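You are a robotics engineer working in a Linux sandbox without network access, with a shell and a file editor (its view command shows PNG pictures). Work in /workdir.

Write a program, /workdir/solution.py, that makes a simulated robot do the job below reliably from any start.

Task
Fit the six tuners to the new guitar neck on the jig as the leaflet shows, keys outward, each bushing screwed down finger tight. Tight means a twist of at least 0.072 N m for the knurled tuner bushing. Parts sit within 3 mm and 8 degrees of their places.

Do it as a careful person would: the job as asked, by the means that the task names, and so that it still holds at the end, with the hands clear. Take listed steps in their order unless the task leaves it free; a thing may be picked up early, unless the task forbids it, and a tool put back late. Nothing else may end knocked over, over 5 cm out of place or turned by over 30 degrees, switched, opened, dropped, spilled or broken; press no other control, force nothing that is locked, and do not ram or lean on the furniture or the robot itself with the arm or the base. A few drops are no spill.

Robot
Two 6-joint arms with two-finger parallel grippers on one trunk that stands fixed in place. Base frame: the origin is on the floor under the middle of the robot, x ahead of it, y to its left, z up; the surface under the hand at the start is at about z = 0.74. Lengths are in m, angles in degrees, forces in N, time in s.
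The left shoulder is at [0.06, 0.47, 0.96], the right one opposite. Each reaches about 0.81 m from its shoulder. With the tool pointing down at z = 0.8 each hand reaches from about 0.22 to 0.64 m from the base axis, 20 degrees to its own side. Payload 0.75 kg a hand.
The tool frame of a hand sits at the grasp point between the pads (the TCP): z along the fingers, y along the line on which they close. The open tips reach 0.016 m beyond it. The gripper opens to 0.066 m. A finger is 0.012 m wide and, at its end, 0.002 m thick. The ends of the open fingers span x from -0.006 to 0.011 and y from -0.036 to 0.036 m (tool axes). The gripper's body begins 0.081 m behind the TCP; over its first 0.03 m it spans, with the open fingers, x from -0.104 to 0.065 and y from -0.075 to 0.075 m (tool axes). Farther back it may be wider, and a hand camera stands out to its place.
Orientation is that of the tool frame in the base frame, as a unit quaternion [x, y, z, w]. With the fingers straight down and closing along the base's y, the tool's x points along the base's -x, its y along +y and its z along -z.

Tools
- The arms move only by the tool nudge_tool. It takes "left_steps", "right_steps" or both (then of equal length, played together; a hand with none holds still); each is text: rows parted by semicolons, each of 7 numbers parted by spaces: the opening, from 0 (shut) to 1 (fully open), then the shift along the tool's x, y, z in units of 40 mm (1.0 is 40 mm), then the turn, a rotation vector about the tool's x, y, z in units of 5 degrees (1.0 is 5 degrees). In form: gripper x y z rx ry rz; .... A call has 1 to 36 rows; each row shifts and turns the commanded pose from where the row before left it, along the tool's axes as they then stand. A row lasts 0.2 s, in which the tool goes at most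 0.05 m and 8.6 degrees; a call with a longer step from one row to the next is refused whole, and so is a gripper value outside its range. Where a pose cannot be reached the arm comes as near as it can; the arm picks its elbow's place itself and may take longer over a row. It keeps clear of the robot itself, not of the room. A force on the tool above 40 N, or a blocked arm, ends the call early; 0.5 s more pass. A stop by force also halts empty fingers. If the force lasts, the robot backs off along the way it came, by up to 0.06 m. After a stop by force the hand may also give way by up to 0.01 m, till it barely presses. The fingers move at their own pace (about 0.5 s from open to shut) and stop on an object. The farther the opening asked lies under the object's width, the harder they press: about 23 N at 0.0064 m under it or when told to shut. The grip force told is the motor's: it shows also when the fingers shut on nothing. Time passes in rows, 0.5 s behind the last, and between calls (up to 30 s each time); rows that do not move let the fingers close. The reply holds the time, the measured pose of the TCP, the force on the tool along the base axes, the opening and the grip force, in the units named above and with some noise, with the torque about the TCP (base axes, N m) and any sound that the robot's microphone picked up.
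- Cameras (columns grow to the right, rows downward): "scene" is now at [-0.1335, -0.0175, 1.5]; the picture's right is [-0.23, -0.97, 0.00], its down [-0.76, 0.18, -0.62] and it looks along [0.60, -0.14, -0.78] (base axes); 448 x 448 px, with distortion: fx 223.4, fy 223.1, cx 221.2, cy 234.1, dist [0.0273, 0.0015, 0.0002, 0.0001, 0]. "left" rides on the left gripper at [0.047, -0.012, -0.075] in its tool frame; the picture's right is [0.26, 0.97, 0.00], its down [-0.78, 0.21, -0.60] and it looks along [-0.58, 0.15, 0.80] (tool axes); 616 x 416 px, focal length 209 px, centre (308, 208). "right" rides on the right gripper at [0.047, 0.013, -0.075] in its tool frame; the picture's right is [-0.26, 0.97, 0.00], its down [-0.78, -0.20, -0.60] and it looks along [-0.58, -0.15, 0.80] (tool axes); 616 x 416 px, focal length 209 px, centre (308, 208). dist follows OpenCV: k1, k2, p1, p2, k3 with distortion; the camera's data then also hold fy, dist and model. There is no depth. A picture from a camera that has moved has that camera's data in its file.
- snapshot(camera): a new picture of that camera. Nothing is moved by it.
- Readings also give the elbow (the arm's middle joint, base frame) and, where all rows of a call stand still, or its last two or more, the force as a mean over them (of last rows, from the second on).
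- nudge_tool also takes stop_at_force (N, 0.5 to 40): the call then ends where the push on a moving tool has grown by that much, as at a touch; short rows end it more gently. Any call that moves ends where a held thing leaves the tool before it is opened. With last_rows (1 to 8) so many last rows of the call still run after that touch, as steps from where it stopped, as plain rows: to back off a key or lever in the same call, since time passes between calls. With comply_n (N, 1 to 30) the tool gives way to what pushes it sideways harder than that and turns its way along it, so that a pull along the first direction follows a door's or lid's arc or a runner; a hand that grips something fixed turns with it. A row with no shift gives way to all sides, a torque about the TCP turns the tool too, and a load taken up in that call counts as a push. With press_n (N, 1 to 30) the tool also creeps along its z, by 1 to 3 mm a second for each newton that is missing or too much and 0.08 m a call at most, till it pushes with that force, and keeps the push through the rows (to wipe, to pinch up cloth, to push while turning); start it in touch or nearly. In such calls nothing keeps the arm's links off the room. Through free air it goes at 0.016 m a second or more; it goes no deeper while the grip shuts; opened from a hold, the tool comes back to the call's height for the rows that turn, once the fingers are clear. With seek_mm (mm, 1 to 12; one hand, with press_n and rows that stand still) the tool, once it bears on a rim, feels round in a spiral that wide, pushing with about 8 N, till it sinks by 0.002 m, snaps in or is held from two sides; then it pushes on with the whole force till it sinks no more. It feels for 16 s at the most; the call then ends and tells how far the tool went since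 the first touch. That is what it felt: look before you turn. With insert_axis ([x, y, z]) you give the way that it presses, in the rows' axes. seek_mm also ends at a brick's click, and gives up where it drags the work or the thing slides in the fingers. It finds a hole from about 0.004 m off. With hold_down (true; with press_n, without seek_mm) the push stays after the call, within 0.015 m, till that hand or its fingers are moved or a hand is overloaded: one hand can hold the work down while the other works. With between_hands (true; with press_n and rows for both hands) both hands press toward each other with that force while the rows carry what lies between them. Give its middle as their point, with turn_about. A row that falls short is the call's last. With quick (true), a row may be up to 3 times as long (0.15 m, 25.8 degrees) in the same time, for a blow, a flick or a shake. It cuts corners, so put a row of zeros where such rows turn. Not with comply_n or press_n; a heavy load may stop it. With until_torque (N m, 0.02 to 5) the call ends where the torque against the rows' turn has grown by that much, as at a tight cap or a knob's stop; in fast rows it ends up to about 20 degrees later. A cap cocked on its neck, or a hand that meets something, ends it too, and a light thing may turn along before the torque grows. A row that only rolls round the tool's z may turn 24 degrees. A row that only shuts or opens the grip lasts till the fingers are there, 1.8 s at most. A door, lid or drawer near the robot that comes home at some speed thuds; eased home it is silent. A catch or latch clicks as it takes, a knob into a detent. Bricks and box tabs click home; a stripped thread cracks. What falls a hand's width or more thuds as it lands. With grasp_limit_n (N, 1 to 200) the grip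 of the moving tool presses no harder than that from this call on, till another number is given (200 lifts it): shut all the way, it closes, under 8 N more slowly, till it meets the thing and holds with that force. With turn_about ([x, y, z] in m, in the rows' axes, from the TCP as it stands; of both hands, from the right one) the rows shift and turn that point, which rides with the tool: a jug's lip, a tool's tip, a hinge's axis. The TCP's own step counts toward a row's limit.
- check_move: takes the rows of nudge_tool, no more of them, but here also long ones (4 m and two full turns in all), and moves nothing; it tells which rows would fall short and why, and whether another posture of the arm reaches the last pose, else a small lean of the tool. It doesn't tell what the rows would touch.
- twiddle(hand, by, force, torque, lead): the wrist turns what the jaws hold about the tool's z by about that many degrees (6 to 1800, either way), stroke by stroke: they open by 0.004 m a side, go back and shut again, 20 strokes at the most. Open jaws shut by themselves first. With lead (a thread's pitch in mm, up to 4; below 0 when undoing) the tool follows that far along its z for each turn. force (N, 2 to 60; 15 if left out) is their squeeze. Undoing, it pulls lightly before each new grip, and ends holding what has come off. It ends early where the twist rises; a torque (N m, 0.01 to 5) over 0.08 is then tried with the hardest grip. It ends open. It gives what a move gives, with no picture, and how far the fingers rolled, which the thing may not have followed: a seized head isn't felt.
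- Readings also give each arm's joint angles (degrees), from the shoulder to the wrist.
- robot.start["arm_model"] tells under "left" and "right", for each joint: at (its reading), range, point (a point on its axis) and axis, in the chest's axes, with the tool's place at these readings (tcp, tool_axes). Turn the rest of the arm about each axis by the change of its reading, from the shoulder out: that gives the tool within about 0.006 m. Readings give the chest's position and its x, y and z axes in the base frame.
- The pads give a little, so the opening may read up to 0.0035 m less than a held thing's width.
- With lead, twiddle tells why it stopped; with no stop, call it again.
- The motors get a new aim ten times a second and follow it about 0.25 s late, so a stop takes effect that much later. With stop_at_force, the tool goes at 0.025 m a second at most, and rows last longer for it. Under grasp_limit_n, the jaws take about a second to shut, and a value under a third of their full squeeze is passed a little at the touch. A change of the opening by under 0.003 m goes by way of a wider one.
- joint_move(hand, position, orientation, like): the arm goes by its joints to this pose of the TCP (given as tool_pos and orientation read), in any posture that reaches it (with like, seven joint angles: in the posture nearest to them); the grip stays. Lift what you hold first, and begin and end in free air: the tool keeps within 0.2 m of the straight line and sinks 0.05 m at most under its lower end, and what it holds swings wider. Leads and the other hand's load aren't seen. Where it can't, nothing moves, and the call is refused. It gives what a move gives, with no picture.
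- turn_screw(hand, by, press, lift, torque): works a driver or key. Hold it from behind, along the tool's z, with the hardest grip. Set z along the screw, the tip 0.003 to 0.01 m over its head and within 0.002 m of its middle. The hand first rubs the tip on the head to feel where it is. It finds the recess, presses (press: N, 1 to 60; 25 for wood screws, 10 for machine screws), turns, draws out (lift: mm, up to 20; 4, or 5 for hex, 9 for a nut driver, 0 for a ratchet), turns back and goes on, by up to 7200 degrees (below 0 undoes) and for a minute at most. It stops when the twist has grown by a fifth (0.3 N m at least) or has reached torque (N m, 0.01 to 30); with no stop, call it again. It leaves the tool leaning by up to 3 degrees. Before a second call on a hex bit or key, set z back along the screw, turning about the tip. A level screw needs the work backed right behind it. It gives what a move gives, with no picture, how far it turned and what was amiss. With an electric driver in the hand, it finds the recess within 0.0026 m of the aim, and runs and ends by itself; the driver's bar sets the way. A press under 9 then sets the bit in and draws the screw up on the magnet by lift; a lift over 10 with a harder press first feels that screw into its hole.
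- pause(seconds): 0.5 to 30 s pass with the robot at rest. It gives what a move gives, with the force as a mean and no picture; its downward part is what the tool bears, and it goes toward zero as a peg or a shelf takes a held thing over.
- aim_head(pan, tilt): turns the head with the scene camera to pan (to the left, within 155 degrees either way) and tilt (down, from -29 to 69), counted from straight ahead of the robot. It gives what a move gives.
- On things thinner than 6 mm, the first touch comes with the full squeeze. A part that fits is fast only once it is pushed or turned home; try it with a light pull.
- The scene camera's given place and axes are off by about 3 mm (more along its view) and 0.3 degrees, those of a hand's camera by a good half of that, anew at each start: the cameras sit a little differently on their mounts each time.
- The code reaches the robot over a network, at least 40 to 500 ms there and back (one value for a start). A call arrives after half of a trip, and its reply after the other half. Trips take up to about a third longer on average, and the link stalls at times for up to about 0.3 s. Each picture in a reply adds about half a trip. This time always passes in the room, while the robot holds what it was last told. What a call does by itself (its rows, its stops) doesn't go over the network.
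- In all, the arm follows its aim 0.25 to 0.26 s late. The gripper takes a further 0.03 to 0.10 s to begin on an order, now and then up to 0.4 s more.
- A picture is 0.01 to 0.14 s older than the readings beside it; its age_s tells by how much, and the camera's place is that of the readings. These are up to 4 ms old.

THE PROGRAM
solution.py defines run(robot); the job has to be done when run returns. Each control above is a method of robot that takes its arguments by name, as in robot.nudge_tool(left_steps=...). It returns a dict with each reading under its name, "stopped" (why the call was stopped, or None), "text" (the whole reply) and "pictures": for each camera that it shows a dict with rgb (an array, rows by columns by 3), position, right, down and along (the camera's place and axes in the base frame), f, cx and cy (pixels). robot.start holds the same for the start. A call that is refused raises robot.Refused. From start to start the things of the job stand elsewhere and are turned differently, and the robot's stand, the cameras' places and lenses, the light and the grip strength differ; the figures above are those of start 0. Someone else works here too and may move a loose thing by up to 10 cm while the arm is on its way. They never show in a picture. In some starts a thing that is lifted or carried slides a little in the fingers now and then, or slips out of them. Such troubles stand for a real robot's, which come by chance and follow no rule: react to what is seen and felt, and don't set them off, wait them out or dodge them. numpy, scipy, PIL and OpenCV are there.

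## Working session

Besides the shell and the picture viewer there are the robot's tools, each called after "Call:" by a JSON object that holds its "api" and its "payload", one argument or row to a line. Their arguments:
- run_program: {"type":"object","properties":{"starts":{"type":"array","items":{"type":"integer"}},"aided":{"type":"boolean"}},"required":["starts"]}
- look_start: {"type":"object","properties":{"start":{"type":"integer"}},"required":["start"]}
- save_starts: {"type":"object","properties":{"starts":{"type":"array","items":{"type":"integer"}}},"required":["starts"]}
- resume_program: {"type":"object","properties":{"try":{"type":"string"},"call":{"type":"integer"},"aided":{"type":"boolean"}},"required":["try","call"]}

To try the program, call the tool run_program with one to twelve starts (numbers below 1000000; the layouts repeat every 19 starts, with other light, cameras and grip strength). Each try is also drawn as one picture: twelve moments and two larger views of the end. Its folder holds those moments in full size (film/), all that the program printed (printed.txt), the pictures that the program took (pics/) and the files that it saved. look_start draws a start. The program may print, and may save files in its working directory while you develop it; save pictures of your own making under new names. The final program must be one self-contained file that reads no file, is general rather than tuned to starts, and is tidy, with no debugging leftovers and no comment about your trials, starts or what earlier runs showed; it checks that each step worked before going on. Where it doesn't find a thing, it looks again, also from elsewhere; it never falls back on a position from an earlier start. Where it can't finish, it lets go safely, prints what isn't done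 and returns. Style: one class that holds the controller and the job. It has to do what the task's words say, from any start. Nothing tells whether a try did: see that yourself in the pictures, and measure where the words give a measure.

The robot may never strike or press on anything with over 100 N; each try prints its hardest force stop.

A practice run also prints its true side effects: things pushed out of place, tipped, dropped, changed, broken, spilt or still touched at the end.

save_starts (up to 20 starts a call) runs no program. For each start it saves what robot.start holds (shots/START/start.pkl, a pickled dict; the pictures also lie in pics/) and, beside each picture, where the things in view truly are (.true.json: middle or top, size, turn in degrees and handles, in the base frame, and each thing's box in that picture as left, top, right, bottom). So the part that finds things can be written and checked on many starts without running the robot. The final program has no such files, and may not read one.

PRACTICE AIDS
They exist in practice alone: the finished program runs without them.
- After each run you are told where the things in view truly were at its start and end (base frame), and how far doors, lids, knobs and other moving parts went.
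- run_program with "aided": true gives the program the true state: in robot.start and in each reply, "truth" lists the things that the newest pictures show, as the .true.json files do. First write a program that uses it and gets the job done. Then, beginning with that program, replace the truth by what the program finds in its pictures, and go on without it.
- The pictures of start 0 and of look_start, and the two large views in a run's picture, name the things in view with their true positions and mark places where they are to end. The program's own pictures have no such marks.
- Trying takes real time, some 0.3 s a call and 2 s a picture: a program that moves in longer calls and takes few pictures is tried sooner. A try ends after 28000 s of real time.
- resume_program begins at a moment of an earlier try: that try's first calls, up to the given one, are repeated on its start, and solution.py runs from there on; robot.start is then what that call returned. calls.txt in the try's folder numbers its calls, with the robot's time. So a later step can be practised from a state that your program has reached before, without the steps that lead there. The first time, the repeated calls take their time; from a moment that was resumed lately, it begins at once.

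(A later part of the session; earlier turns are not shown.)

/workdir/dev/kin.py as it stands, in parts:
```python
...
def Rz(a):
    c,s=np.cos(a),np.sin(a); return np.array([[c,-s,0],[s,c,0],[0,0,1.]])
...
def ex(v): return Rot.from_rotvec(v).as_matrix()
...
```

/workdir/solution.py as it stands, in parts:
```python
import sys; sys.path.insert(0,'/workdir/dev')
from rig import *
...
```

Call:
{"api": "run_program", "payload": {
  "starts": [1,6,7,12],
  "aided": true
}}

```text
start 1: the program ran to its end; ended at 172 s after 117 calls; force stops 0; side effects: none; picture: runs/004_start1/film.png
truly, at the start (base frame, m): machine head tuner middle [0.42, 0.242, 0.772], turned -89.0 degrees; machine head tuner middle [0.643, 0.125, 0.76], turned -62.0 degrees; machine head tuner middle [0.464, 0.169, 0.772], turned 108.0 degrees; machine head tuner middle [0.595, 0.221, 0.772], turned 41.0 degrees; machine head tuner middle [0.557, 0.317, 0.76], turned 28.0 degrees; machine head tuner middle [0.47, 0.1, 0.772], turned 87.0 degrees; new guitar neck middle [0.401, -0.352, 0.781], turned -97.0 degrees; knurled tuner bushing middle [0.29, -0.073, 0.748], turned 84.0 degrees; knurled tuner bushing middle [0.343, 0.061, 0.748], turned 141.0 degrees; knurled tuner bushing middle [0.439, 0.056, 0.748], turned 6.0 degrees; knurled tuner bushing middle [0.345, 0.123, 0.76], turned 14.0 degrees; knurled tuner bushing middle [0.441, 0.287, 0.748], turned -110.0 degrees; knurled tuner bushing middle [0.288, 0.176, 0.748], turned 170.0 degrees; neck board middle [0.398, -0.375, 0.756], turned -97.0 degrees; tuner jig middle [0.545, -0.275, 0.759], turned -90.0 degrees; tuner board middle [0.475, 0.165, 0.749], turned -90.0 degrees
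truly, at the end (base frame, m): machine head tuner middle [0.42, 0.242, 0.772], turned -89.0 degrees; machine head tuner middle [0.643, 0.125, 0.76], turned -62.0 degrees; machine head tuner middle [0.464, 0.169, 0.772], turned 108.0 degrees; machine head tuner middle [0.595, 0.221, 0.772], turned 41.0 degrees; machine head tuner middle [0.557, 0.317, 0.76], turned 28.0 degrees; machine head tuner middle [0.47, 0.1, 0.772], turned 87.0 degrees; new guitar neck middle [0.401, -0.352, 0.781], turned -97.0 degrees; knurled tuner bushing middle [0.343, 0.061, 0.748], turned 141.0 degrees; knurled tuner bushing middle [0.345, 0.123, 0.76], turned 14.0 degrees; knurled tuner bushing middle [0.441, 0.287, 0.748], turned -110.0 degrees; neck board middle [0.398, -0.375, 0.756], turned -97.0 degrees; tuner jig middle [0.545, -0.275, 0.759], turned -90.0 degrees; yellow scrap tray middle [0.615, -0.682, 0.753], turned -90.0 degrees
dq [ 0.52  1.57  0.06 -0.5   0.24  0.44] F [11.7, -4.3, -0.4]
right 0 [ 48.  26. 103. -46.  19. -23.] dp [-5.8 -4.2 -6.7] dq [ 0.22 -0.04  1.09  0.16  0.27  0.26] F [-7.0, -7.0, 3.9]
right 1 [ 31.  23.  88.  20.  48. -27.] dp [ -5.5  -2.5 -21.4] dq [ 0.08  1.7   1.02  0.06 -0.22 -0.01] F [3.5, 2.4, -6.9]
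right 2 [48. 26. 75. -6. 64. 56.] dp [-2.  -2.8 -6.9] dq [-0.02  0.32  0.63 -0.04  0.19 -0.26] F [-9.3, -10.8, -3.5]
right 3 [ 37.  34.  83. -12.  31. -12.] dp [-2.   0.2 -5.7] dq [0.12 0.5  0.03 0.09 0.2  0.16] F [1.3, 1.3, 4.4]
right 4 [40. 35. 62. -4. 76. 24.] dp [-1.8 -0.1 -7.2] dq [ 0.14  0.86 -0.2  -0.05  0.55  0.02] F [-12.9, -12.1, -2.8]
right 5 [ 41.  14. 109.   6.  30.  53.] dp [ -2.   -4.  -14.1] dq [-0.15  1.47  0.25 -0.36  0.27 -0.06] F [10.9, 7.5, -3.4]
right 6 [45. 42. 44. -2. 81. 40.] dp [-1.  -1.5 -9. ] dq [-0.2   0.6   0.45  0.5   0.07  0.1 ] F [-14.7, -14.3, -3.8]
right 7 [ 46.  44.  40.  -1.  94. 108.] dp [ 0.2 -1.5 -7.1] dq [-0.11  0.93 -0.37 -0.06  0.59 -0.22] F [-15.0, -15.8, -4.9]
right 8 [ 39.  18. 106. -13.  30.  47.] dp [ -1.7  -1.  -15.2] dq [-0.04  1.94 -0.32  0.5   0.31 -0.03] F [10.1, 7.6, -4.1]
right 9 [ 61.  36.  71. -11.  58. -10.] dp [-2.5 -3.1 -8.4] dq [ 0.02  0.24  1.09  0.07 -0.53  0.29] F [-6.4, -12.1, -0.4]
right 10 [ 64.  26.  83. -29.  43.  55.] dp [  1.   -2.5 -19.2] dq [-0.26  1.89 -0.12  0.57  0.42 -0.68] F [7.8, 13.9, -2.0]
right 11 [ 51.  46.  67. -38.  47.  66.] dp [-2.6 -2.  -8. ] dq [-0.03  0.55  0.15  0.77  0.26 -0.67] F [-8.7, -11.9, 2.0]
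right 12 [ 48.  42.  56. -11.  66.   1.] dp [ -4.7  -2.  -25.1] dq [ 0.3   2.08  0.58 -0.31  0.12  0.35] F [3.6, 5.5, -6.1]
right 13 [ 59.  13. 102. -29.  55. 105.] dp [ -0.   -1.6 -13.1] dq [-0.32  1.76 -0.31  0.82  0.39 -0.73] F [7.2, 10.5, -2.2]
right 14 [ 47.  33.  62. -11.  63.  39.] dp [-0.9 -2.6 -8.4] dq [-0.09  0.36  0.75 -0.08 -0.12  0.15] F [-11.2, -11.9, -2.5]
right 15 [ 47.  12. 103. -19.  32. 148.] dp [ -2.5  -1.7 -16.8] dq [ 0.02  1.52  0.47  0.29  0.05 -0.25] F [10.0, 9.7, -2.6]
right 16 [ 42.  27.  83.  -7.  43. 115.] dp [-3.2 -2.7 -6.9] dq [0.01 0.27 0.57 0.1  0.37 0.31] F [-9.7, -9.3, -0.2]
right 17 [ 54.  22.  91. -19.  43.  49.] dp [ -2.2  -1.4 -17.5] dq [ 0.04  1.83 -0.04  0.41  0.39  0.12] F [9.8, 12.5, -2.1]
right 18 [ 51.  38.  52. -10.  76. -64.] dp [-1.3 -0.9 -9.2] dq [ 0.09  0.89 -0.01 -0.09  0.46  0.21] F [-12.6, -15.4, -3.6]
right 19 [43. 49. 46. -5. 73. 20.] dp [-2.8 -1.3 -7.7] dq [ 0.12  0.53  0.31 -0.07  0.32 -0.13] F [-14.8, -14.2, -1.7]

start 6: the program ran to its end; ended at 215 s after 117 calls; force stops 0; side effects: none; picture: runs/004_start6/film.png
truly, at the start (base frame, m): machine head tuner middle [0.374, 0.324, 0.76], turned 166.0 degrees; machine head tuner middle [0.468, 0.16, 0.772], turned -30.0 degrees; machine head tuner middle [0.658, 0.132, 0.772], turned -159.0 degrees; machine head tuner middle [0.659, 0.325, 0.76], turned -96.0 degrees; machine head tuner middle [0.648, 0.188, 0.772], turned 78.0 degrees; machine head tuner middle [0.44, 0.327, 0.76], turned 89.0 degrees; new guitar neck middle [0.428, -0.266, 0.781], turned -83.0 degrees; knurled tuner bushing middle [0.625, 0.246, 0.76], turned 78.0 degrees; knurled tuner bushing middle [0.532, 0.296, 0.76], turned -159.0 degrees; knurled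 tuner bushing middle [0.573, 0.239, 0.76], turned -60.0 degrees; knurled tuner bushing middle [0.484, 0.363, 0.748], turned 63.0 degrees; knurled tuner bushing middle [0.355, 0.238, 0.748], turned 2.0 degrees; knurled tuner bushing middle [0.359, 0.273, 0.747], turned -19.0 degrees; tuner board middle [0.525, 0.215, 0.749], turned -90.0 degrees; neck board middle [0.431, -0.288, 0.756], turned -83.0 degrees; tuner jig middle [0.595, -0.225, 0.759], turned -90.0 degrees
truly, at the end (base frame, m): machine head tuner middle [0.374, 0.324, 0.76], turned 166.0 degrees; machine head tuner middle [0.468, 0.16, 0.772], turned -30.0 degrees; machine head tuner middle [0.658, 0.132, 0.772], turned -159.0 degrees; machine head tuner middle [0.659, 0.325, 0.76], turned -96.0 degrees; machine head tuner middle [0.648, 0.188, 0.772], turned 78.0 degrees; machine head tuner middle [0.44, 0.327, 0.76], turned 89.0 degrees; new guitar neck middle [0.428, -0.266, 0.781], turned -83.0 degrees; knurled tuner bushing middle [0.625, 0.246, 0.76], turned 78.0 degrees; knurled tuner bushing middle [0.532, 0.296, 0.76], turned -159.0 degrees; knurled tuner bushing middle [0.573, 0.239, 0.76], turned -60.0 degrees; neck board middle [0.431, -0.288, 0.756], turned -83.0 degrees; tuner board middle [0.525, 0.215, 0.749], turned -90.0 degrees
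1.    0.48 -0.48 -0.11  0.72] F [4.9, -11.6, -4.6]
right 0 [ 44.  44.  59. -10.  45. 105.] dp [ -5.7  -1.2 -12.2] dq [ 0.26  0.4   1.13  0.03 -0.06  0.05] F [-9.2, -9.3, 1.7]
right 1 [31. 36. 67.  8. 68. 42.] dp [ -6.   -0.3 -20.3] dq [ 0.33  1.37  1.36 -0.04 -0.82  0.52] F [16.3, 9.2, -2.2]
right 2 [ 35.  18.  92.  18.  38. -49.] dp [  0.2  -1.3 -17.5] dq [-0.15  1.92 -0.21 -0.08  0.47  0.19] F [12.1, 8.8, -1.0]
right 3 [ 38.   8. 111.  17.  18.  22.] dp [ -0.4  -2.1 -14. ] dq [-0.26  1.45  0.01  0.3   0.59 -0.28] F [10.3, 6.9, -1.9]
right 4 [43. 58. 38. -8. 59. 97.] dp [-2.8 -4.4 -9.8] dq [-0.13 -0.07  1.69  0.02 -0.38  0.28] F [-16.2, -16.4, 1.2]
right 5 [44. 22. 96. -7. 20. 28.] dp [ -1.5  -3.7 -19. ] dq [-0.08  1.61  0.36 -0.55  0.32  0.89] F [11.0, 10.5, -3.3]
right 6 [ 40.  26.  83.  17.  50. -55.] dp [-4.3 -2.7 -6.7] dq [ 0.26  0.02  0.98 -0.67 -0.06  0.9 ] F [-8.8, -7.7, -0.9]
right 7 [ 44.  28.  87. -19.  41.  57.] dp [-0.6 -2.8 -5.2] dq [-0.11  0.44  0.06 -0.07  0.47  0.01] F [-2.2, -2.1, 3.4]
right 8 [43. 40. 49. -0. 73. -1.] dp [-3.3 -0.8 -9.1] dq [ 0.17  0.35  0.86 -0.03  0.04  0.11] F [-14.5, -12.6, -4.1]
right 9 [ 58.  35.  81. -43.  37. -11.] dp [ -4.4  -6.3 -21.1] dq [0.07 1.41 0.95 0.2  0.3  0.29] F [7.9, 15.4, -5.7]
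right 10 [34. 53. 38. 10. 74. 13.] dp [ -3.1  -2.8 -10.2] dq [ 0.08  0.18  1.34 -0.42 -0.25 -0.02] F [-18.4, -13.1, -1.2]
right 11 [ 47.  40.  77. -20.  22.  -4.] dp [ -3.6  -4.4 -26.7] dq [-0.11  2.25  0.13  0.87  0.22 -0.47] F [11.5, 13.1, -6.1]
right 12 [  48.   53.   42.   -8.   52. -109.] dp [ -1.6  -3.6 -11.2] dq [-0.13  0.23  1.29  0.07 -0.37  0.04] F [-14.3, -17.7, -0.5]
right 13 [43. 40. 50.  3. 68.  1.] dp [ -1.8  -0.6 -25.2] dq [ 0.08  2.07  0.51 -0.01 -0.09 -0.49] F [16.8, 17.7, -0.4]
right 14 [33. 22. 86.  9. 49. 47.] dp [ -4.6  -0.8 -19.2] dq [ 0.18  1.62  0.7   0.12 -0.06  0.04] F [11.4, 6.8, -2.0]
right 15 [29. 33. 70. 24. 55. 54.] dp [-4.  -1.1 -7.8] dq [ 0.12  0.19  0.88 -0.14  0.05 -0.13] F [-13.8, -6.9, -1.2]
right 16 [ 51.  33.  78. -13.  50. -51.] dp [-1.2 -2.3 -6.6] dq [-0.14  0.45  0.34  0.35  0.   -0.11] F [0.6, 2.1, 2.5]
right 17 [ 61.  43.  71. -28.  43. -13.] dp [-5.5 -5.9 -8.1] dq [ 0.13 -0.17  1.49  0.4   0.14 -0.47] F [-5.6, -9.4, 3.0]
right 18 [  40.   33.   75.    6.   45. -119.] dp [ -0.6  -4.  -23.4] dq [-0.26  2.08  0.39  0.04 -0.32 -0.24] F [14.1, 11.1, -4.6]
right 19 [  22.   31.   71.   34.   56. -155.] dp [ -1.9  -0.8 -25.5] dq [ 0.1   2.21  0.42 -0.37 -0.14  0.28] F [11.9, 3.4, -3.2]

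start 7: the program ran to its end; ended at 215 s after 117 calls; force stops 0; side effects: none; picture: runs/004_start7/film.png
truly, at the start (base frame, m): machine head tuner middle [0.267, 0.084, 0.76], turned 22.0 degrees; machine head tuner middle [0.589, 0.028, 0.76], turned -69.0 degrees; machine head tuner middle [0.485, 0.063, 0.772], turned -133.0 degrees; machine head tuner middle [0.504, 0.266, 0.76], turned 75.0 degrees; machine head tuner middle [0.565, 0.237, 0.76], turned 92.0 degrees; machine head tuner middle [0.278, 0.258, 0.76], turned 3.0 degrees; new guitar neck middle [0.34, -0.323, 0.781], turned -93.0 degrees; knurled tuner bushing middle [0.539, 0.072, 0.76], turned -8.0 degrees; knurled tuner bushing middle [0.319, 0.029, 0.76], turned -15.0 degrees; knurled tuner bushing middle [0.416, 0.047, 0.76], turned 56.0 degrees; knurled tuner bushing middle [0.317, 0.239, 0.747], turned -51.0 degrees; knurled tuner bushing middle [0.28, 0.194, 0.748], turned 53.0 degrees; knurled tuner bushing middle [0.407, 0.236, 0.747], turned 47.0 degrees; tuner board middle [0.425, 0.115, 0.749], turned -90.0 degrees; neck board middle [0.339, -0.346, 0.756], turned -93.0 degrees; tuner jig middle [0.495, -0.325, 0.759], turned -90.0 degrees
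truly, at the end (base frame, m): machine head tuner middle [0.267, 0.084, 0.76], turned 22.0 degrees; machine head tuner middle [0.589, 0.028, 0.76], turned -69.0 degrees; machine head tuner middle [0.485, 0.063, 0.772], turned -133.0 degrees; machine head tuner middle [0.504, 0.266, 0.76], turned 75.0 degrees; machine head tuner middle [0.565, 0.237, 0.76], turned 92.0 degrees; machine head tuner middle [0.278, 0.258, 0.76], turned 3.0 degrees; new guitar neck middle [0.34, -0.323, 0.781], turned -93.0 degrees; knurled tuner bushing middle [0.319, 0.029, 0.76], turned -15.0 degrees; knurled tuner bushing middle [0.416, 0.047, 0.76], turned 56.0 degrees; knurled tuner bushing middle [0.407, 0.236, 0.747], turned 47.0 degrees; neck board middle [0.339, -0.346, 0.756], turned -93.0 degrees; tuner jig middle [0.495, -0.325, 0.759], turned -90.0 degrees; yellow scrap tray middle [0.565, -0.732, 0.753], turned -90.0 degrees
1 -0.08] F [8.6, -12.2, -1.1]
right 0 [49. 39. 58. -2. 72. 10.] dp [ -1.5  -1.6 -11.1] dq [-0.1   0.99  0.17  0.31  0.22 -0.34] F [-13.2, -14.7, -2.0]
right 1 [ 47.  34.  67. -10.  67. -80.] dp [ -3.9   0.3 -21.8] dq [0.2  2.19 0.09 0.35 0.04 0.34] F [14.5, 16.4, -1.3]
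right 2 [ 41.  32.  66.   2.  79. -83.] dp [ -1.1  -5.3 -21.3] dq [-0.33  1.78  1.03 -0.09 -0.32 -0.39] F [5.7, 3.7, -6.6]
right 3 [ 48.  23. 101. -27.  26. -83.] dp [ -2.5  -3.5 -15.3] dq [-0.05  1.54 -0.01  0.6   0.62 -0.42] F [11.2, 13.0, -5.1]
right 4 [ 44. -11. 132. -20.  23. -81.] dp [ 0.4  1.6 -8.4] dq [ 0.11  1.52 -0.2  -0.08 -0.18  0.02] F [8.7, 9.7, -1.0]
right 5 [  69.   29.   82.  -45.   72. -166.] dp [-0.7 -2.4 -7.1] dq [-0.14  0.58  0.26  0.42  0.12  0.07] F [-1.8, -9.5, 0.6]
right 6 [  46.   28.   71.  -25.   75. -162.] dp [ -1.5  -0.4 -12.9] dq [ 0.09  1.24  0.32 -0.01  0.04 -0.17] F [-6.4, -7.1, -4.3]
right 7 [  32.   -5.  139.   47.   17. -158.] dp [-1.6  0.5 -8. ] dq [ 0.14  1.42 -0.19 -0.06  0.2  -0.35] F [9.5, 5.6, -1.5]
right 8 [  24.    9.   99.    6.   66. -155.] dp [-5.7 -0.6 -7.5] dq [ 0.29  0.08  1.33 -0.09 -0.44  0.35] F [-11.6, -4.4, -2.9]
right 9 [ 47.  35.  74.  -3.  75. -82.] dp [-3.8 -1.  -7.1] dq [ 0.12  0.62  0.39  0.32  0.09 -0.24] F [-11.4, -12.5, -0.5]
right 10 [32. 22. 81.  3. 68. 28.] dp [ -2.2  -1.9 -16.1] dq [-0.04  1.5   0.62 -0.02 -0.15 -0.51] F [12.8, 9.3, -1.2]
right 11 [ 41.  -2. 130. -58.  18.  37.] dp [ -0.6  -1.6 -11.1] dq [-0.02  1.43  0.12 -0.37  0.15  0.39] F [9.1, 8.0, -1.8]
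right 12 [ 50.   9. 111. -29.  34.  80.] dp [-2.4 -4.5 -8. ] dq [-0.16  0.36  0.8   0.19  0.03 -0.25] F [-7.3, -9.2, -1.1]
right 13 [ 57.   1. 132. -65.  19.  55.] dp [  0.   -1.8 -11.1] dq [-0.2   1.61  0.02 -0.38 -0.2   0.57] F [6.8, 9.7, -4.3]
right 14 [ 43.  22.  85.   7.  55. -27.] dp [-2.2 -4.1 -8.5] dq [-0.15  0.43  0.74 -0.08  0.18  0.15] F [-11.6, -10.3, -1.6]
right 15 [41. 27. 88. -3. 40. 83.] dp [-3.1 -0.8 -3.3] dq [ 0.09 -0.04  0.6   0.25 -0.11 -0.45] F [1.6, 2.7, 4.8]
right 16 [ 50.  52.  31.  -7.  94. 144.] dp [ -1.8  -1.6 -10.9] dq [ 0.03  0.6   0.92  0.03 -0.18 -0.09] F [-12.1, -14.6, -2.4]
right 17 [33. 19. 95. -3. 60. 35.] dp [ -2.4   0.1 -13.1] dq [ 0.21  1.76 -0.14 -0.09  0.21  0.41] F [13.7, 9.3, -3.3]
right 18 [ 52.  18.  89. -10.  55. 146.] dp [ -3.3  -3.9 -19.9] dq [-0.01  1.83  0.55  0.16  0.58 -0.23] F [0.6, 0.9, -6.3]
right 19 [ 43.  39.  66.  -7.  67. 133.] dp [-3.1 -2.9 -8.2] dq [ 0.1   0.31  0.98 -0.32 -0.24  0.48] F [-13.6, -12.9, -1.9]

start 12: the program ran to its end; ended at 168 s after 117 calls; force stops 0; side effects: none; picture: runs/004_start12/film.png
truly, at the start (base frame, m): machine head tuner middle [0.461, 0.264, 0.772], turned 93.0 degrees; machine head tuner middle [0.325, 0.404, 0.76], turned -50.0 degrees; machine head tuner middle [0.476, 0.341, 0.772], turned -73.0 degrees; machine head tuner middle [0.641, 0.331, 0.76], turned -124.0 degrees; machine head tuner middle [0.34, 0.196, 0.772], turned 42.0 degrees; machine head tuner middle [0.545, 0.294, 0.772], turned 118.0 degrees; new guitar neck middle [0.386, -0.186, 0.781], turned -91.0 degrees; knurled tuner bushing middle [0.513, 0.224, 0.76], turned -102.0 degrees; knurled tuner bushing middle [0.606, 0.378, 0.748], turned 156.0 degrees; knurled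 tuner bushing middle [0.462, -0.011, 0.748], turned -81.0 degrees; knurled tuner bushing middle [0.348, 0.383, 0.747], turned -104.0 degrees; knurled tuner bushing middle [0.405, 0.392, 0.748], turned 117.0 degrees; knurled tuner bushing middle [0.296, -0.016, 0.748], turned 7.0 degrees; neck board middle [0.385, -0.208, 0.756], turned -91.0 degrees; tuner board middle [0.475, 0.265, 0.749], turned -90.0 degrees; tuner jig middle [0.545, -0.175, 0.759], turned -90.0 degrees
truly, at the end (base frame, m): machine head tuner middle [0.461, 0.264, 0.772], turned 93.0 degrees; machine head tuner middle [0.325, 0.404, 0.76], turned -50.0 degrees; machine head tuner middle [0.476, 0.341, 0.772], turned -73.0 degrees; machine head tuner middle [0.641, 0.331, 0.76], turned -124.0 degrees; machine head tuner middle [0.34, 0.196, 0.772], turned 42.0 degrees; machine head tuner middle [0.545, 0.294, 0.772], turned 118.0 degrees; new guitar neck middle [0.386, -0.186, 0.781], turned -91.0 degrees; knurled tuner bushing middle [0.606, 0.378, 0.748], turned 156.0 degrees; knurled tuner bushing middle [0.348, 0.383, 0.747], turned -104.0 degrees; knurled tuner bushing middle [0.405, 0.392, 0.748], turned 117.0 degrees; tuner board middle [0.475, 0.265, 0.749], turned -90.0 degrees; neck board middle [0.385, -0.208, 0.756], turned -91.0 degrees; yellow scrap tray middle [0.615, -0.582, 0.753], turned -90.0 degrees
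.27] F [6.7, -1.7, -0.3]
right 0 [ 49.  26. 101. -39.  25.  81.] dp [-4.9 -4.3 -8. ] dq [ 0.12  0.24  0.88  0.24  0.27 -0.13] F [-4.5, -5.6, 3.2]
right 1 [47. 52. 39. -0. 69. 78.] dp [ -3.2  -1.8 -11. ] dq [ 0.16  0.44  0.97 -0.21 -0.11  0.06] F [-16.4, -17.1, -4.2]
right 2 [ 50.  17. 112. -62.  23.  90.] dp [ -1.2  -2.9 -14.5] dq [-0.09  1.61 -0.01  0.68  0.22 -0.36] F [7.9, 9.7, -4.3]
right 3 [41. 28. 74. 12. 51. 92.] dp [-3.4 -1.2 -9.6] dq [ 0.15  0.5   0.62 -0.08  0.21 -0.07] F [-12.3, -9.8, -2.4]
right 4 [ 53.  55.  32.  -8.  78. 138.] dp [ -4.1  -0.4 -11.2] dq [ 0.12  0.57  0.77  0.51 -0.01 -0.18] F [-14.1, -18.9, -2.2]
right 5 [47. 56. 30. -5. 82. 41.] dp [ -1.9  -2.  -15.6] dq [-0.    0.6   1.64  0.   -0.86  0.08] F [3.7, 3.8, 1.2]
right 6 [43. 32. 84.  1. 44. 65.] dp [ -4.5  -2.9 -20.4] dq [ 0.09  2.06  0.08  0.04  0.28 -0.23] F [12.6, 11.4, -4.1]
right 7 [ 51.  42.  62. -29.  46. -22.] dp [ -2.9  -2.8 -11.3] dq [-0.09  0.49  0.66  0.8   0.22 -0.43] F [-11.7, -14.3, 0.7]
right 8 [ 47.  16. 105. -19.  26.  20.] dp [ -1.5  -0.9 -16.7] dq [ 0.04  1.9  -0.07  0.2   0.12 -0.51] F [9.7, 11.4, -3.0]
right 9 [ 54.  34.  90.   3.  20. 124.] dp [-3.1 -5.1 -9.3] dq [-0.09  0.42  0.65  0.21  0.48  0.  ] F [-5.1, -7.9, 3.3]
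right 10 [ 41.  19. 115.  52.  19.  38.] dp [ -2.4  -1.9 -13.3] dq [ 0.15  1.61 -0.26 -1.94  0.13  2.17] F [9.7, 8.7, -6.6]
right 11 [ 55.  26.  82.  -4.  40. -21.] dp [-3.  -4.4 -9.5] dq [-0.12  0.2   1.09  0.53  0.04 -0.25] F [-7.8, -12.3, -1.2]
right 12 [ 56.  16. 107. -10.  17.  -1.] dp [ -1.5  -3.1 -16.4] dq [-0.11  1.61  0.12  0.68  0.43 -0.53] F [8.6, 11.7, -3.5]
right 13 [ 39.  33.  69.   9.  48. -99.] dp [ -2.7  -3.  -10.7] dq [-0.03  0.29  1.21 -0.05 -0.36 -0.06] F [-12.5, -10.2, -1.9]
right 14 [ 44.  20.  96.   9.  22. -87.] dp [ -3.2  -0.2 -19.9] dq [ 0.23  1.77  0.36 -0.14 -0.03 -0.08] F [11.8, 10.6, -2.6]
right 15 [  37.   48.   37.    3.   90. -149.] dp [-3.  -0.3 -9.6] dq [0.11 0.57 0.71 0.12 0.04 0.23] F [-20.2, -14.2, -4.5]
right 16 [  38.   39.   73.   21.   40. -143.] dp [ -2.6  -4.4 -23.8] dq [-0.17  2.25 -0.17 -0.25  0.56 -0.17] F [16.8, 11.9, -5.0]
right 17 [ 53.  21.  82.   6.  59. -75.] dp [ -0.8  -0.4 -17.7] dq [-0.05  1.84  0.22  0.3  -0.11 -0.26] F [9.5, 11.5, -2.0]
right 18 [ 41.  24.  93.  28.  25. -40.] dp [-2.2 -0.5 -4.9] dq [ 0.04  0.35  0.08 -0.06  0.48 -0.53] F [-0.8, -0.1, 4.0]
right 19 [  41.   25.   83.   19.   45. -115.] dp [-3.1 -2.6 -8.8] dq [-0.03  0.32  0.89  0.16 -0.04 -0.07] F [-9.8, -8.8, -1.1]
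```

```bash
cd /workdir; ls -l --time-style=full-iso runs/*/log.pkl runs/*/solution.py; grep -c STOP runs/*/printed.txt
```

```text
-rw-r--r-- 1 agent agent  6826128 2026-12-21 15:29:40.728831159 +0000 runs/002_start0/log.pkl
-rw-r--r-- 1 agent agent     2406 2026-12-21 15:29:04.196437976 +0000 runs/002_start0/solution.py
-rw-r--r-- 1 agent agent 10784312 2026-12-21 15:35:10.200842514 +0000 runs/003_start0/log.pkl
-rw-r--r-- 1 agent agent     1796 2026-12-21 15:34:00.606912346 +0000 runs/003_start0/solution.py
-rw-r--r-- 1 agent agent 44161260 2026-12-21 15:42:13.796857113 +0000 runs/004_start1/log.pkl
-rw-r--r-- 1 agent agent     1833 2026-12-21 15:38:20.815510821 +0000 runs/004_start1/solution.py
-rw-r--r-- 1 agent agent 44162969 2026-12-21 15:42:09.824856976 +0000 runs/004_start12/log.pkl
-rw-r--r-- 1 agent agent     1833 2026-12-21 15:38:19.057764822 +0000 runs/004_start12/solution.py
-rw-r--r-- 1 agent agent 44155944 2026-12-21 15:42:47.836858286 +0000 runs/004_start6/log.pkl
-rw-r--r-- 1 agent agent     1833 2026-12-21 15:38:20.040748674 +0000 runs/004_start6/solution.py
-rw-r--r-- 1 agent agent 44158801 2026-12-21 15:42:42.136858090 +0000 runs/004_start7/log.pkl
-rw-r--r-- 1 agent agent     1833 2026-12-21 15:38:21.166166788 +0000 runs/004_start7/solution.py
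runs/002_start0/printed.txt:0
runs/003_start0/printed.txt:1
runs/004_start1/printed.txt:0
runs/004_start12/printed.txt:0
runs/004_start6/printed.txt:0
runs/004_start7/printed.txt:0
```

```bash
cd /workdir; cat > dev/data.py <<'E'
import pickle,numpy as np,cv2,sys
from kin import *
np.set_printoptions(precision=3,suppress=True,linewidth=200)
def shots(run):
    L=pickle.load(open(f'/workdir/runs/{run}/log.pkl','rb')); out=[]
    for i,e in enumerate(L):
        if e['name']=='snapshot':
            h=e['args']['camera']; p=e['r']['pictures'][h]
            out.append(dict(h=h,img=p['rgb'],C=np.array(p['position']),R=np.array([p['right'],p['down'],p['along']]).T,r=e['last'],cmd=e['cmd'],pic=p,truth=e['r'].get('truth'),tag=e['tag'],i=i))
    return out
F=209.2
def proj(C,R,X):
    c=(np.asarray(X)-C)@R
    return np.stack([308+F*c[...,0]/c[...,2],208+F*c[...,1]/c[...,2]],-1)
def ortho(s,c,z,half=0.08,res=0.0002,C=None,R=None):
    n=int(2*half/res); a=half-np.arange(n)*res
    X=np.stack(np.broadcast_arrays(c[0]+a[:,None],c[1]+a[None,:],z),-1)
    u=proj(s['C'] if C is None else C,s['R'] if R is None else R,X).astype(np.float32)
    return cv2.remap(s['img'],u[...,0],u[...,1],cv2.INTER_CUBIC)
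def grid(ims,cols,out='/tmp/m.png'):
    h=max(i.shape[0] for i in ims);w=max(i.shape[1] for i in ims)
    W=np.zeros((h*((len(ims)+cols-1)//cols),w*cols,3),np.uint8)
    for k,i in enumerate(ims): W[k//cols*h:k//cols*h+i.shape[0],k%cols*w:k%cols*w+i.shape[1]]=i
    cv2.imwrite(out,W[...,::-1])
E
cat > /tmp/t.py <<'E'
import sys; sys.path.insert(0,'/workdir/dev')
from data import *
S=[s for s in shots('004_start7') if s['h']=='right']
J=np.array([0.495,-0.09,0.755])
d=[np.linalg.norm(s['C']-J)/abs((s['C']-J)[2]/np.linalg.norm(s['C']-J)) for s in S]
o=np.argsort(d)[:6]
grid([ortho(S[i],J,0.755,0.075,0.00028) for i in o],3)
print(o,np.array(d)[o])
s=S[0]; print(s['pic'].keys(), repr(s['C']), s['R'].tolist())
E
python3 /tmp/t.py
```

```text
[19  3 15  1  9  2] [0.204 0.233 0.234 0.236 0.242 0.277]
dict_keys(['position', 'right', 'down', 'along', 'f', 'cx', 'cy', 'age_s', 'rgb']) array([ 0.386, -0.073,  0.979]) [[-0.4312, 0.6328, 0.6432], [0.9014, 0.2721, 0.3367], [0.038, 0.725, -0.6877]]
```

View /tmp/m.png

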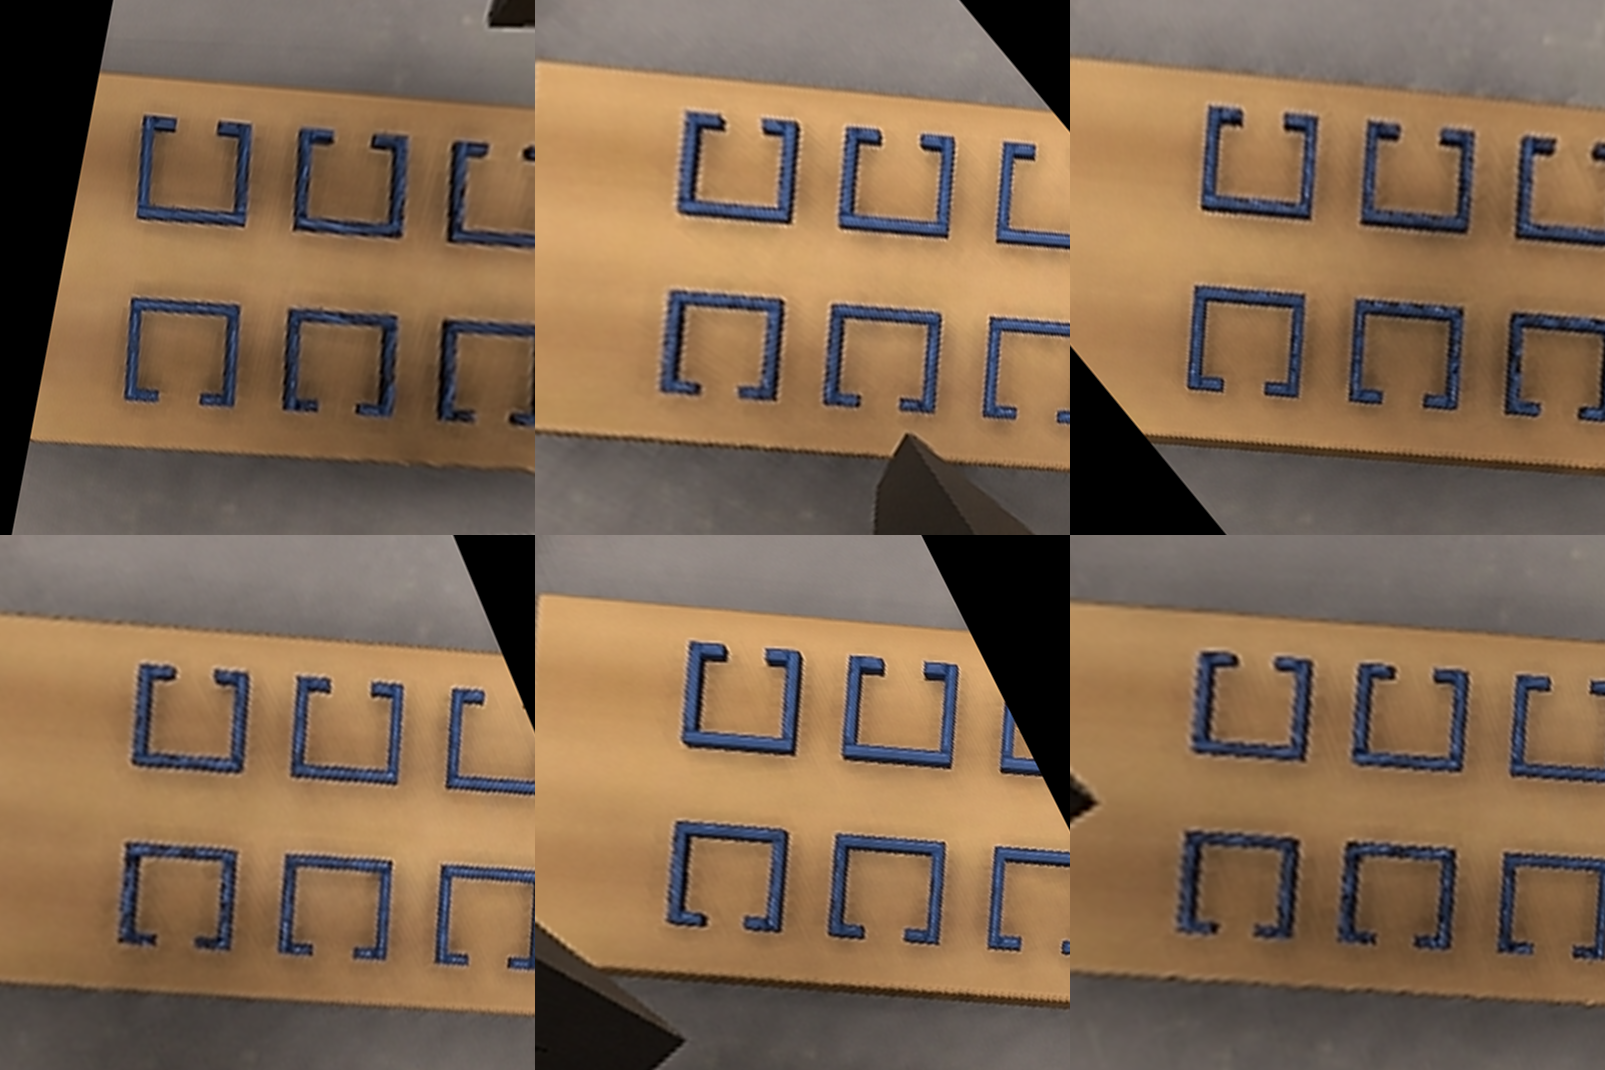

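```bash
cd /workdir; cat > dev/geo.py <<'E'
import numpy as np,cv2
from kin import *
from data import F,proj
def prism(poly,z0,z1,M=None,t=(0,0,0),n=None,step=0.002,smooth=False,label=0):
    "convex prism over ccw polygon; n: fixed samples per edge (list) or by step"
    poly=np.asarray(poly,float); k=len(poly); nx=np.roll(poly,-1,0); d=nx-poly; L=np.linalg.norm(d,axis=1)
    sn=np.c_[d[:,1]/L,-d[:,0]/L,np.zeros(k)]; up=np.array([0,0,1.])
    P=[];T=[];A=[];B=[];S=[]
    def add(a,b,na,nb,m,sharp):
        u=(np.arange(m)+.5)/m
        P.append(a+u[:,None]*(b-a)); T.append(np.tile((b-a)/np.linalg.norm(b-a),(m,1))); A.append(np.tile(na,(m,1))); B.append(np.tile(nb,(m,1))); S.append(np.full(m,sharp))
    for i in range(k):
        m=n[i%(len(n)-1)] if n else max(1,int(round(L[i]/step)))
        add(np.r_[poly[i],z1],np.r_[nx[i],z1],sn[i],up,m,True); add(np.r_[poly[i],z0],np.r_[nx[i],z0],sn[i],-up,m,True)
        add(np.r_[poly[i],z0],np.r_[poly[i],z1],sn[i],sn[i-1],n[-1] if n else max(1,int(round((z1-z0)/step))),sn[i]@sn[i-1]<0.6)
    N=np.vstack([sn,up,-up]); D=np.r_[(sn[:,:2]*poly).sum(1),z1,-z0]
    M=np.eye(3) if M is None else np.asarray(M,float); t=np.asarray(t,float)
    P,T,A,B=[np.vstack(x)@M.T for x in (P,T,A,B)]; N=N@M.T
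    V=np.vstack([np.c_[poly,np.full(k,z0)],np.c_[poly,np.full(k,z1)]])@M.T+t
    return dict(P=P+t,T=T,A=A,B=B,S=np.concatenate(S),N=N,D=D+N@t,label=label,V=V)
def box(x0,x1,y0,y1,z0,z1,**k):
    x0,x1=sorted((x0,x1)); y0,y1=sorted((y0,y1))
    return prism([(x0,y0),(x1,y0),(x1,y1),(x0,y1)],z0,z1,**k)
def circle(r,n=24): a=np.arange(n)*2*np.pi/n; return r*np.c_[np.cos(a),np.sin(a)]
def rrect(w,h,r,n=3):
    out=[]
    for k,(sx,sy) in enumerate([(1,1),(-1,1),(-1,-1),(1,-1)]):
        a=(k+np.arange(n+1)/n)*np.pi/2; out.append(np.c_[sx*(w/2-r)+r*np.cos(a),sy*(h/2-r)+r*np.sin(a)])
    return np.vstack(out)
class Solid:
    def __init__(s,parts):
        s.parts=parts
        for k in 'PTABS': setattr(s,k,np.concatenate([p[k] for p in parts]))
        s.label=np.concatenate([np.full(len(p['P']),p['label']) for p in parts])
    def cast(s,eye,X):
        "nearest hit along eye->X, as fraction of the way, and label"
        d=X-eye; best=np.full(len(X),np.inf); lab=np.full(len(X),-1)
        for p in s.parts:
            den=d@p['N'].T; num=p['D']-p['N']@eye
            with np.errstate(divide='ignore',invalid='ignore'): t=num/den
            t0=np.where(den<0,t,-np.inf).max(1); t1=np.where(den>=0,t,np.inf).min(1)
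            hit=(t0<t1)&(t0>0)&(t0<best); best[hit]=t0[hit]; lab[hit]=p['label']
        return best,lab
    def outline(s,eye,crease=False,gap=0.0004):
        v=eye-s.P; fa=(s.A*v).sum(1)>0; fb=(s.B*v).sum(1)>0
        i=np.nonzero((fa!=fb)|(crease&fa&fb&s.S))[0]
        o=np.cross(s.T[i],v[i]); o/=np.linalg.norm(o,axis=1)[:,None]; o*=np.sign((o*(s.A[i]+s.B[i])).sum(1)+1e-12)[:,None]
        dist=np.linalg.norm(v[i],axis=1)
        t,_=s.cast(eye,s.P[i]); vis=(1-t)*dist<0.0003
        t2,lo=s.cast(eye,s.P[i]+gap*o); t3,li=s.cast(eye,s.P[i]-gap*o)
        return i[vis],o[vis],li[vis],lo[vis],(fa!=fb)[i][vis]
def sample(img,uv):
    uv=uv.astype(np.float32); return cv2.remap(img,uv[...,0],uv[...,1],cv2.INTER_LINEAR,borderMode=cv2.BORDER_REPLICATE)
def normals(C,R,X,T,O):
    u=proj(C,R,X); t=proj(C,R,X+1e-4*T)-u; n=np.c_[-t[:,1],t[:,0]]; n/=np.linalg.norm(n,axis=1)[:,None]+1e-12
    n*=np.sign(((proj(C,R,X+1e-4*O)-u)*n).sum(1)+1e-12)[:,None]
    return u,n
def seek(score,u,n,reach,signed=True):
    "edge where score falls going outward; returns offset, strength"
    st=0.5; a=np.arange(-reach-1,reach+1.01,st); t=np.c_[-n[:,1],n[:,0]]
    pr=sum(sample(score,u[:,None]+a[None,:,None]*n[:,None]+k*t[:,None]-0.5) for k in (-1,0,1))/3
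    g=pr[:,:-2]-pr[:,2:]
    if g.ndim==3: g=np.linalg.norm(g,axis=2)
    elif not signed: g=abs(g)
    a=a[1:-1]; pk=(g[:,1:-1]>=g[:,:-2])&(g[:,1:-1]>=g[:,2:])
    w=np.where(pk,g[:,1:-1]*np.exp(-0.5*(a[1:-1]/reach)**2),-1); k=w.argmax(1)+1; r=np.arange(len(u))
    y0,y1,y2=g[r,k-1],g[r,k],g[r,k+1]
    return a[k]+st*np.clip(0.5*(y0-y2)/np.minimum(y0-2*y1+y2,-1e-9),-.5,.5),np.where(w.max(1)>0,y1,0)
def draw(img,uv,z=3,col=(255,0,0),box=None,uv2=None):
    if box is None: box=(0,0,img.shape[1],img.shape[0])
    x0,y0,x1,y1=[int(b) for b in box]
    M=np.array([[z,0,-x0*z+(z-1)/2],[0,z,-y0*z+(z-1)/2]],float)
    im=cv2.warpAffine(img,M,((x1-x0)*z,(y1-y0)*z),flags=cv2.INTER_CUBIC)
    for U,c in ((uv,col),(uv2,(0,255,0))):
        if U is None: continue
        for p in U: cv2.circle(im,(int(np.clip(((p[0]-x0)*z-.5)*8,-1e5,1e5)),int(np.clip(((p[1]-y0)*z-.5)*8,-1e5,1e5))),8,c,-1,cv2.LINE_AA,3)
    return im
E
cat > dev/cal1.py <<'E'
import sys; sys.path.insert(0,'/workdir/dev')
from data import *; from geo import *
from scipy.optimize import least_squares
# jig frame: origin at jig centre on table, axes = base axes. 
G0=dict(ax=.0115,ay=.012,w=.002,h=.003,sx=.024,sy=.042,y0=.265,stub=.006,th=.012,inset=.006,bth=.012)
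def jig(G):
    ps=[box(-.05,.05,-.315,.315,0,G['th'],n=[16,100,2],label=1)]
    z0,z1=G['th'],G['th']+G['h']; ax,ay,w=G['ax'],G['ay'],G['w']
    for s in (-1,1):
        for k in range(3):
            cx,cy=s*G['sx'],G['y0']-k*G['sy']
            ps+=[box(cx-ax-w,cx+ax+w,cy+e*ay,cy+e*(ay+w),z0,z1,n=[10,1,1],label=2) for e in(-1,1)]
            ps+=[box(cx-s*ax,cx-s*(ax+w),cy-ay,cy+ay,z0,z1,n=[1,10,1],label=2)]
            ps+=[box(cx+s*ax,cx+s*(ax+w),cy+e*G['stub'],cy+e*ay,z0,z1,n=[1,3,1],label=2) for e in(-1,1)]
    return Solid(ps)
def board(G):
    i=G['inset']
    return Solid([box(-.135,.135,-.09,.09,0,G['bth']-.0005,n=[50,34,2],label=1),box(-.135+i,.135-i,-.09+i,.09-i,G['bth']-.001,G['bth'],n=[50,34,1],label=3)])
def scores(img):
    f=img.astype(np.float32); r,g,b=f[...,0],f[...,1],f[...,2]
    return {2:-(r+0.3*g-0.5*b),3:-(r-0.3*g),1:r-b}
def fmask(S):
    m=np.percentile([s['img'].max(2) for s in S],75,axis=0)<62
    m=cv2.morphologyEx(m.astype(np.uint8),cv2.MORPH_OPEN,np.ones((3,3)));m[:120]=0
    return cv2.dilate(m,np.ones((11,11)))
def measure(s,sol,O,C,R,reach,fm):
    i,o,li,lo,sil=sol.outline(C-O,crease=True)
    keep=(li!=lo)&((li==1)|(lo==1))&((li>1)|((lo==-1)&(sol.P[i][:,2]>0.005)))
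    i,o,li=i[keep],o[keep],li[keep]; X=sol.P[i]+O
    u,n=normals(C,R,X,sol.T[i],o); c=(X-C)@R[:,2]
    k=(c>0.02)&(u[:,0]>5)&(u[:,0]<611)&(u[:,1]>5)&(u[:,1]<411)
    k[k]=fm[u[k,1].astype(int),u[k,0].astype(int)]==0
    i,u,n,li=i[k],u[k],n[k],li[k]; d=np.zeros(len(i)); st=d.copy()
    for l in set(li): d[li==l],st[li==l]=seek(s['sc'][l],u[li==l],n[li==l],reach)
    k=st>8
    return i[k],u[k]+d[k,None]*n[k],n[k]
def coarse(s,O,kind,fm):
    res=.002; c=O+([0,.22,0] if kind=='jig' else 0); half=.26
    im=ortho(s,c,.754,half,res).astype(np.float32); vis=ortho(dict(s,img=(1-fm)*255),c,.754,half,res)>200
    r,g,b=im[...,0]+1,im[...,1]+1,im[...,2]+1
    a=half-np.arange(im.shape[0])*res; vis&=((np.stack(np.broadcast_arrays(c[0]+a[:,None],c[1]+a[None,:],.754),-1)-s['C'])@s['R'][:,2]>0.02)
    wood=(r>1.5*b)&(r>70); green=(g>1.2*r); blue=(b>1.1*r)
    best=None
    for yaw in np.radians(np.arange(-10,10.1,1)):
        t=(.18-np.arange(180)*res); X,Y=np.meshgrid(t,t,indexing='ij'); x=np.cos(yaw)*X+np.sin(yaw)*Y; y=-np.sin(yaw)*X+np.cos(yaw)*Y
        if kind=='jig':
            ins=(abs(x)<.05)&(y<.095); ring=(abs(x)<.065)&(y<.11)&~ins
            T=ins*1.-ring*2.; sc=cv2.matchTemplate(np.float32((wood|blue)*2.-1)*vis,np.float32(T),cv2.TM_CCORR)
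        else:
            ins=(abs(x)<.129)&(abs(y)<.084); T=ins*1.-((abs(x)<.15)&(abs(y)<.105)&~ins)*1.; sc=cv2.matchTemplate(np.float32(green*2.-1)*vis,np.float32(T),cv2.TM_CCORR)
        k=np.unravel_index(sc.argmax(),sc.shape)
        if best is None or sc.max()>best[0]: best=(sc.max(),yaw,np.array([half-.18-k[0]*res,half-.18-k[1]*res,0]))
    _,yaw,d=best; Q=Rz(-yaw)
    return c+Q@(s['C']-c-d),Q@s['R']
def fitcam(s,objs,C,R,fm,reaches=(8,6,4,3,2,1.5,1.5)):
    for reach in reaches:
        ms=[(sol.P[m[0]]+O,m[1],m[2]) for sol,O in objs for m in [measure(s,sol,O,C,R,reach,fm)]]
        X,U,N=[np.vstack(x) for x in zip(*ms)]
        f=lambda x:np.r_[((proj(C+x[:3],ex(x[3:])@R,X)-U)*N).sum(1),x[:3]/.01,x[3:]/.05]
        o=least_squares(f,np.zeros(6),loss='cauchy',f_scale=reach/4); C=C+o.x[:3]; R=ex(o.x[3:])@R
    e=o.fun[:-6]
    return C,R,len(e),np.mean(abs(e)<0.6),np.median(abs(e))
if __name__=='__main__':
    G=G0; J,B=jig(G),board(G); ALL=[]
    for run in ['004_start1','004_start6','004_start7','004_start12']:
        S=shots(run); T=[t for s in S for t in s['truth'] if t['name']=='tuner jig'][0]
        OJ=np.r_[T['centre'][:2],.74]; OB=OJ+[-.07,.44,0]
        for h in ('left','right'):
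            Sh=[s for s in S if s['h']==h]; fm=fmask(Sh)
            for k,s in enumerate(Sh):
                s['sc']=scores(s['img']); kind='jig' if h=='right' or 12<=k<24 else 'board'
                C,R=coarse(s,OJ if kind=='jig' else OB,kind,fm)
                C,R,n,fr,md=fitcam(s,[(J,OJ),(B,OB)],C,R,fm)
                s.update(Ct=C,Rt=R,fr=fr,n=n,fm=fm,OJ=OJ,OB=OB,run=run,kind=kind); del s['sc']; ALL.append(s)
            print(run,h,' '.join('%.2f'%s['fr'] for s in Sh))
    pickle.dump(ALL,open('/tmp/cal1.pkl','wb'))
E
time python3 dev/cal1.py
```

```text
004_start1 left 0.61 0.66 0.73 0.46 0.61 0.57 0.99 0.77 0.67 0.57 0.52 0.98 0.59 0.68 0.76 0.69 0.69 0.44 0.73 0.70 0.53 0.44 0.81 0.66 0.89 0.55 0.61 0.57 0.58 0.57 0.83 0.79 0.51 0.72 0.65 0.58
004_start1 right 0.51 0.45 0.49 0.63 0.76 0.50 0.75 0.77 0.53 0.56 0.48 0.48 0.53 0.62 0.48 0.70 0.79 0.68 0.67 0.60
004_start6 left 0.55 0.57 0.93 0.75 0.73 0.79 0.55 0.70 0.51 0.71 0.54 0.56 0.73 0.58 0.45 0.65 0.62 0.58 0.48 0.54 0.53 0.65 0.91 0.55 0.49 0.62 0.53 0.48 0.93 0.57 0.57 0.51 0.65 0.73 0.62 0.55
004_start6 right 0.73 0.69 0.65 0.72 0.67 0.68 0.62 0.55 0.52 0.69 0.61 0.50 0.60 0.52 0.55 0.60 0.58 0.67 0.58 0.81
004_start7 left 0.77 0.87 0.97 0.63 0.51 0.91 0.80 0.92 0.82 0.91 0.58 0.77 0.75 0.71 0.65 0.60 0.88 0.70 0.80 0.60 0.67 0.72 0.86 0.65 0.57 0.66 0.87 0.54 0.53 0.67 0.73 0.63 0.64 0.62 0.62 0.88
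004_start7 right 0.59 0.64 0.65 0.57 0.60 0.87 0.66 0.49 0.70 0.55 0.57 0.85 0.51 0.51 0.53 0.54 0.57 0.67 0.65 0.85
004_start12 left 0.95 0.54 0.76 0.49 0.65 0.94 0.98 0.56 0.71 0.54 0.66 0.79 0.58 0.70 0.64 0.80 0.53 0.61 0.67 0.55 0.80 0.65 0.61 0.56 0.66 0.65 0.49 0.75 0.60 0.47 0.58 0.75 0.67 0.67 0.53 0.48
004_start12 right 0.52 0.57 0.55 0.78 0.74 0.67 0.61 0.61 0.74 0.71 0.68 0.60 0.52 0.63 0.57 0.73 0.70 0.61 0.54 0.69
real	1m34.911s
user	1m33.900s
sys	0m0.965s
```

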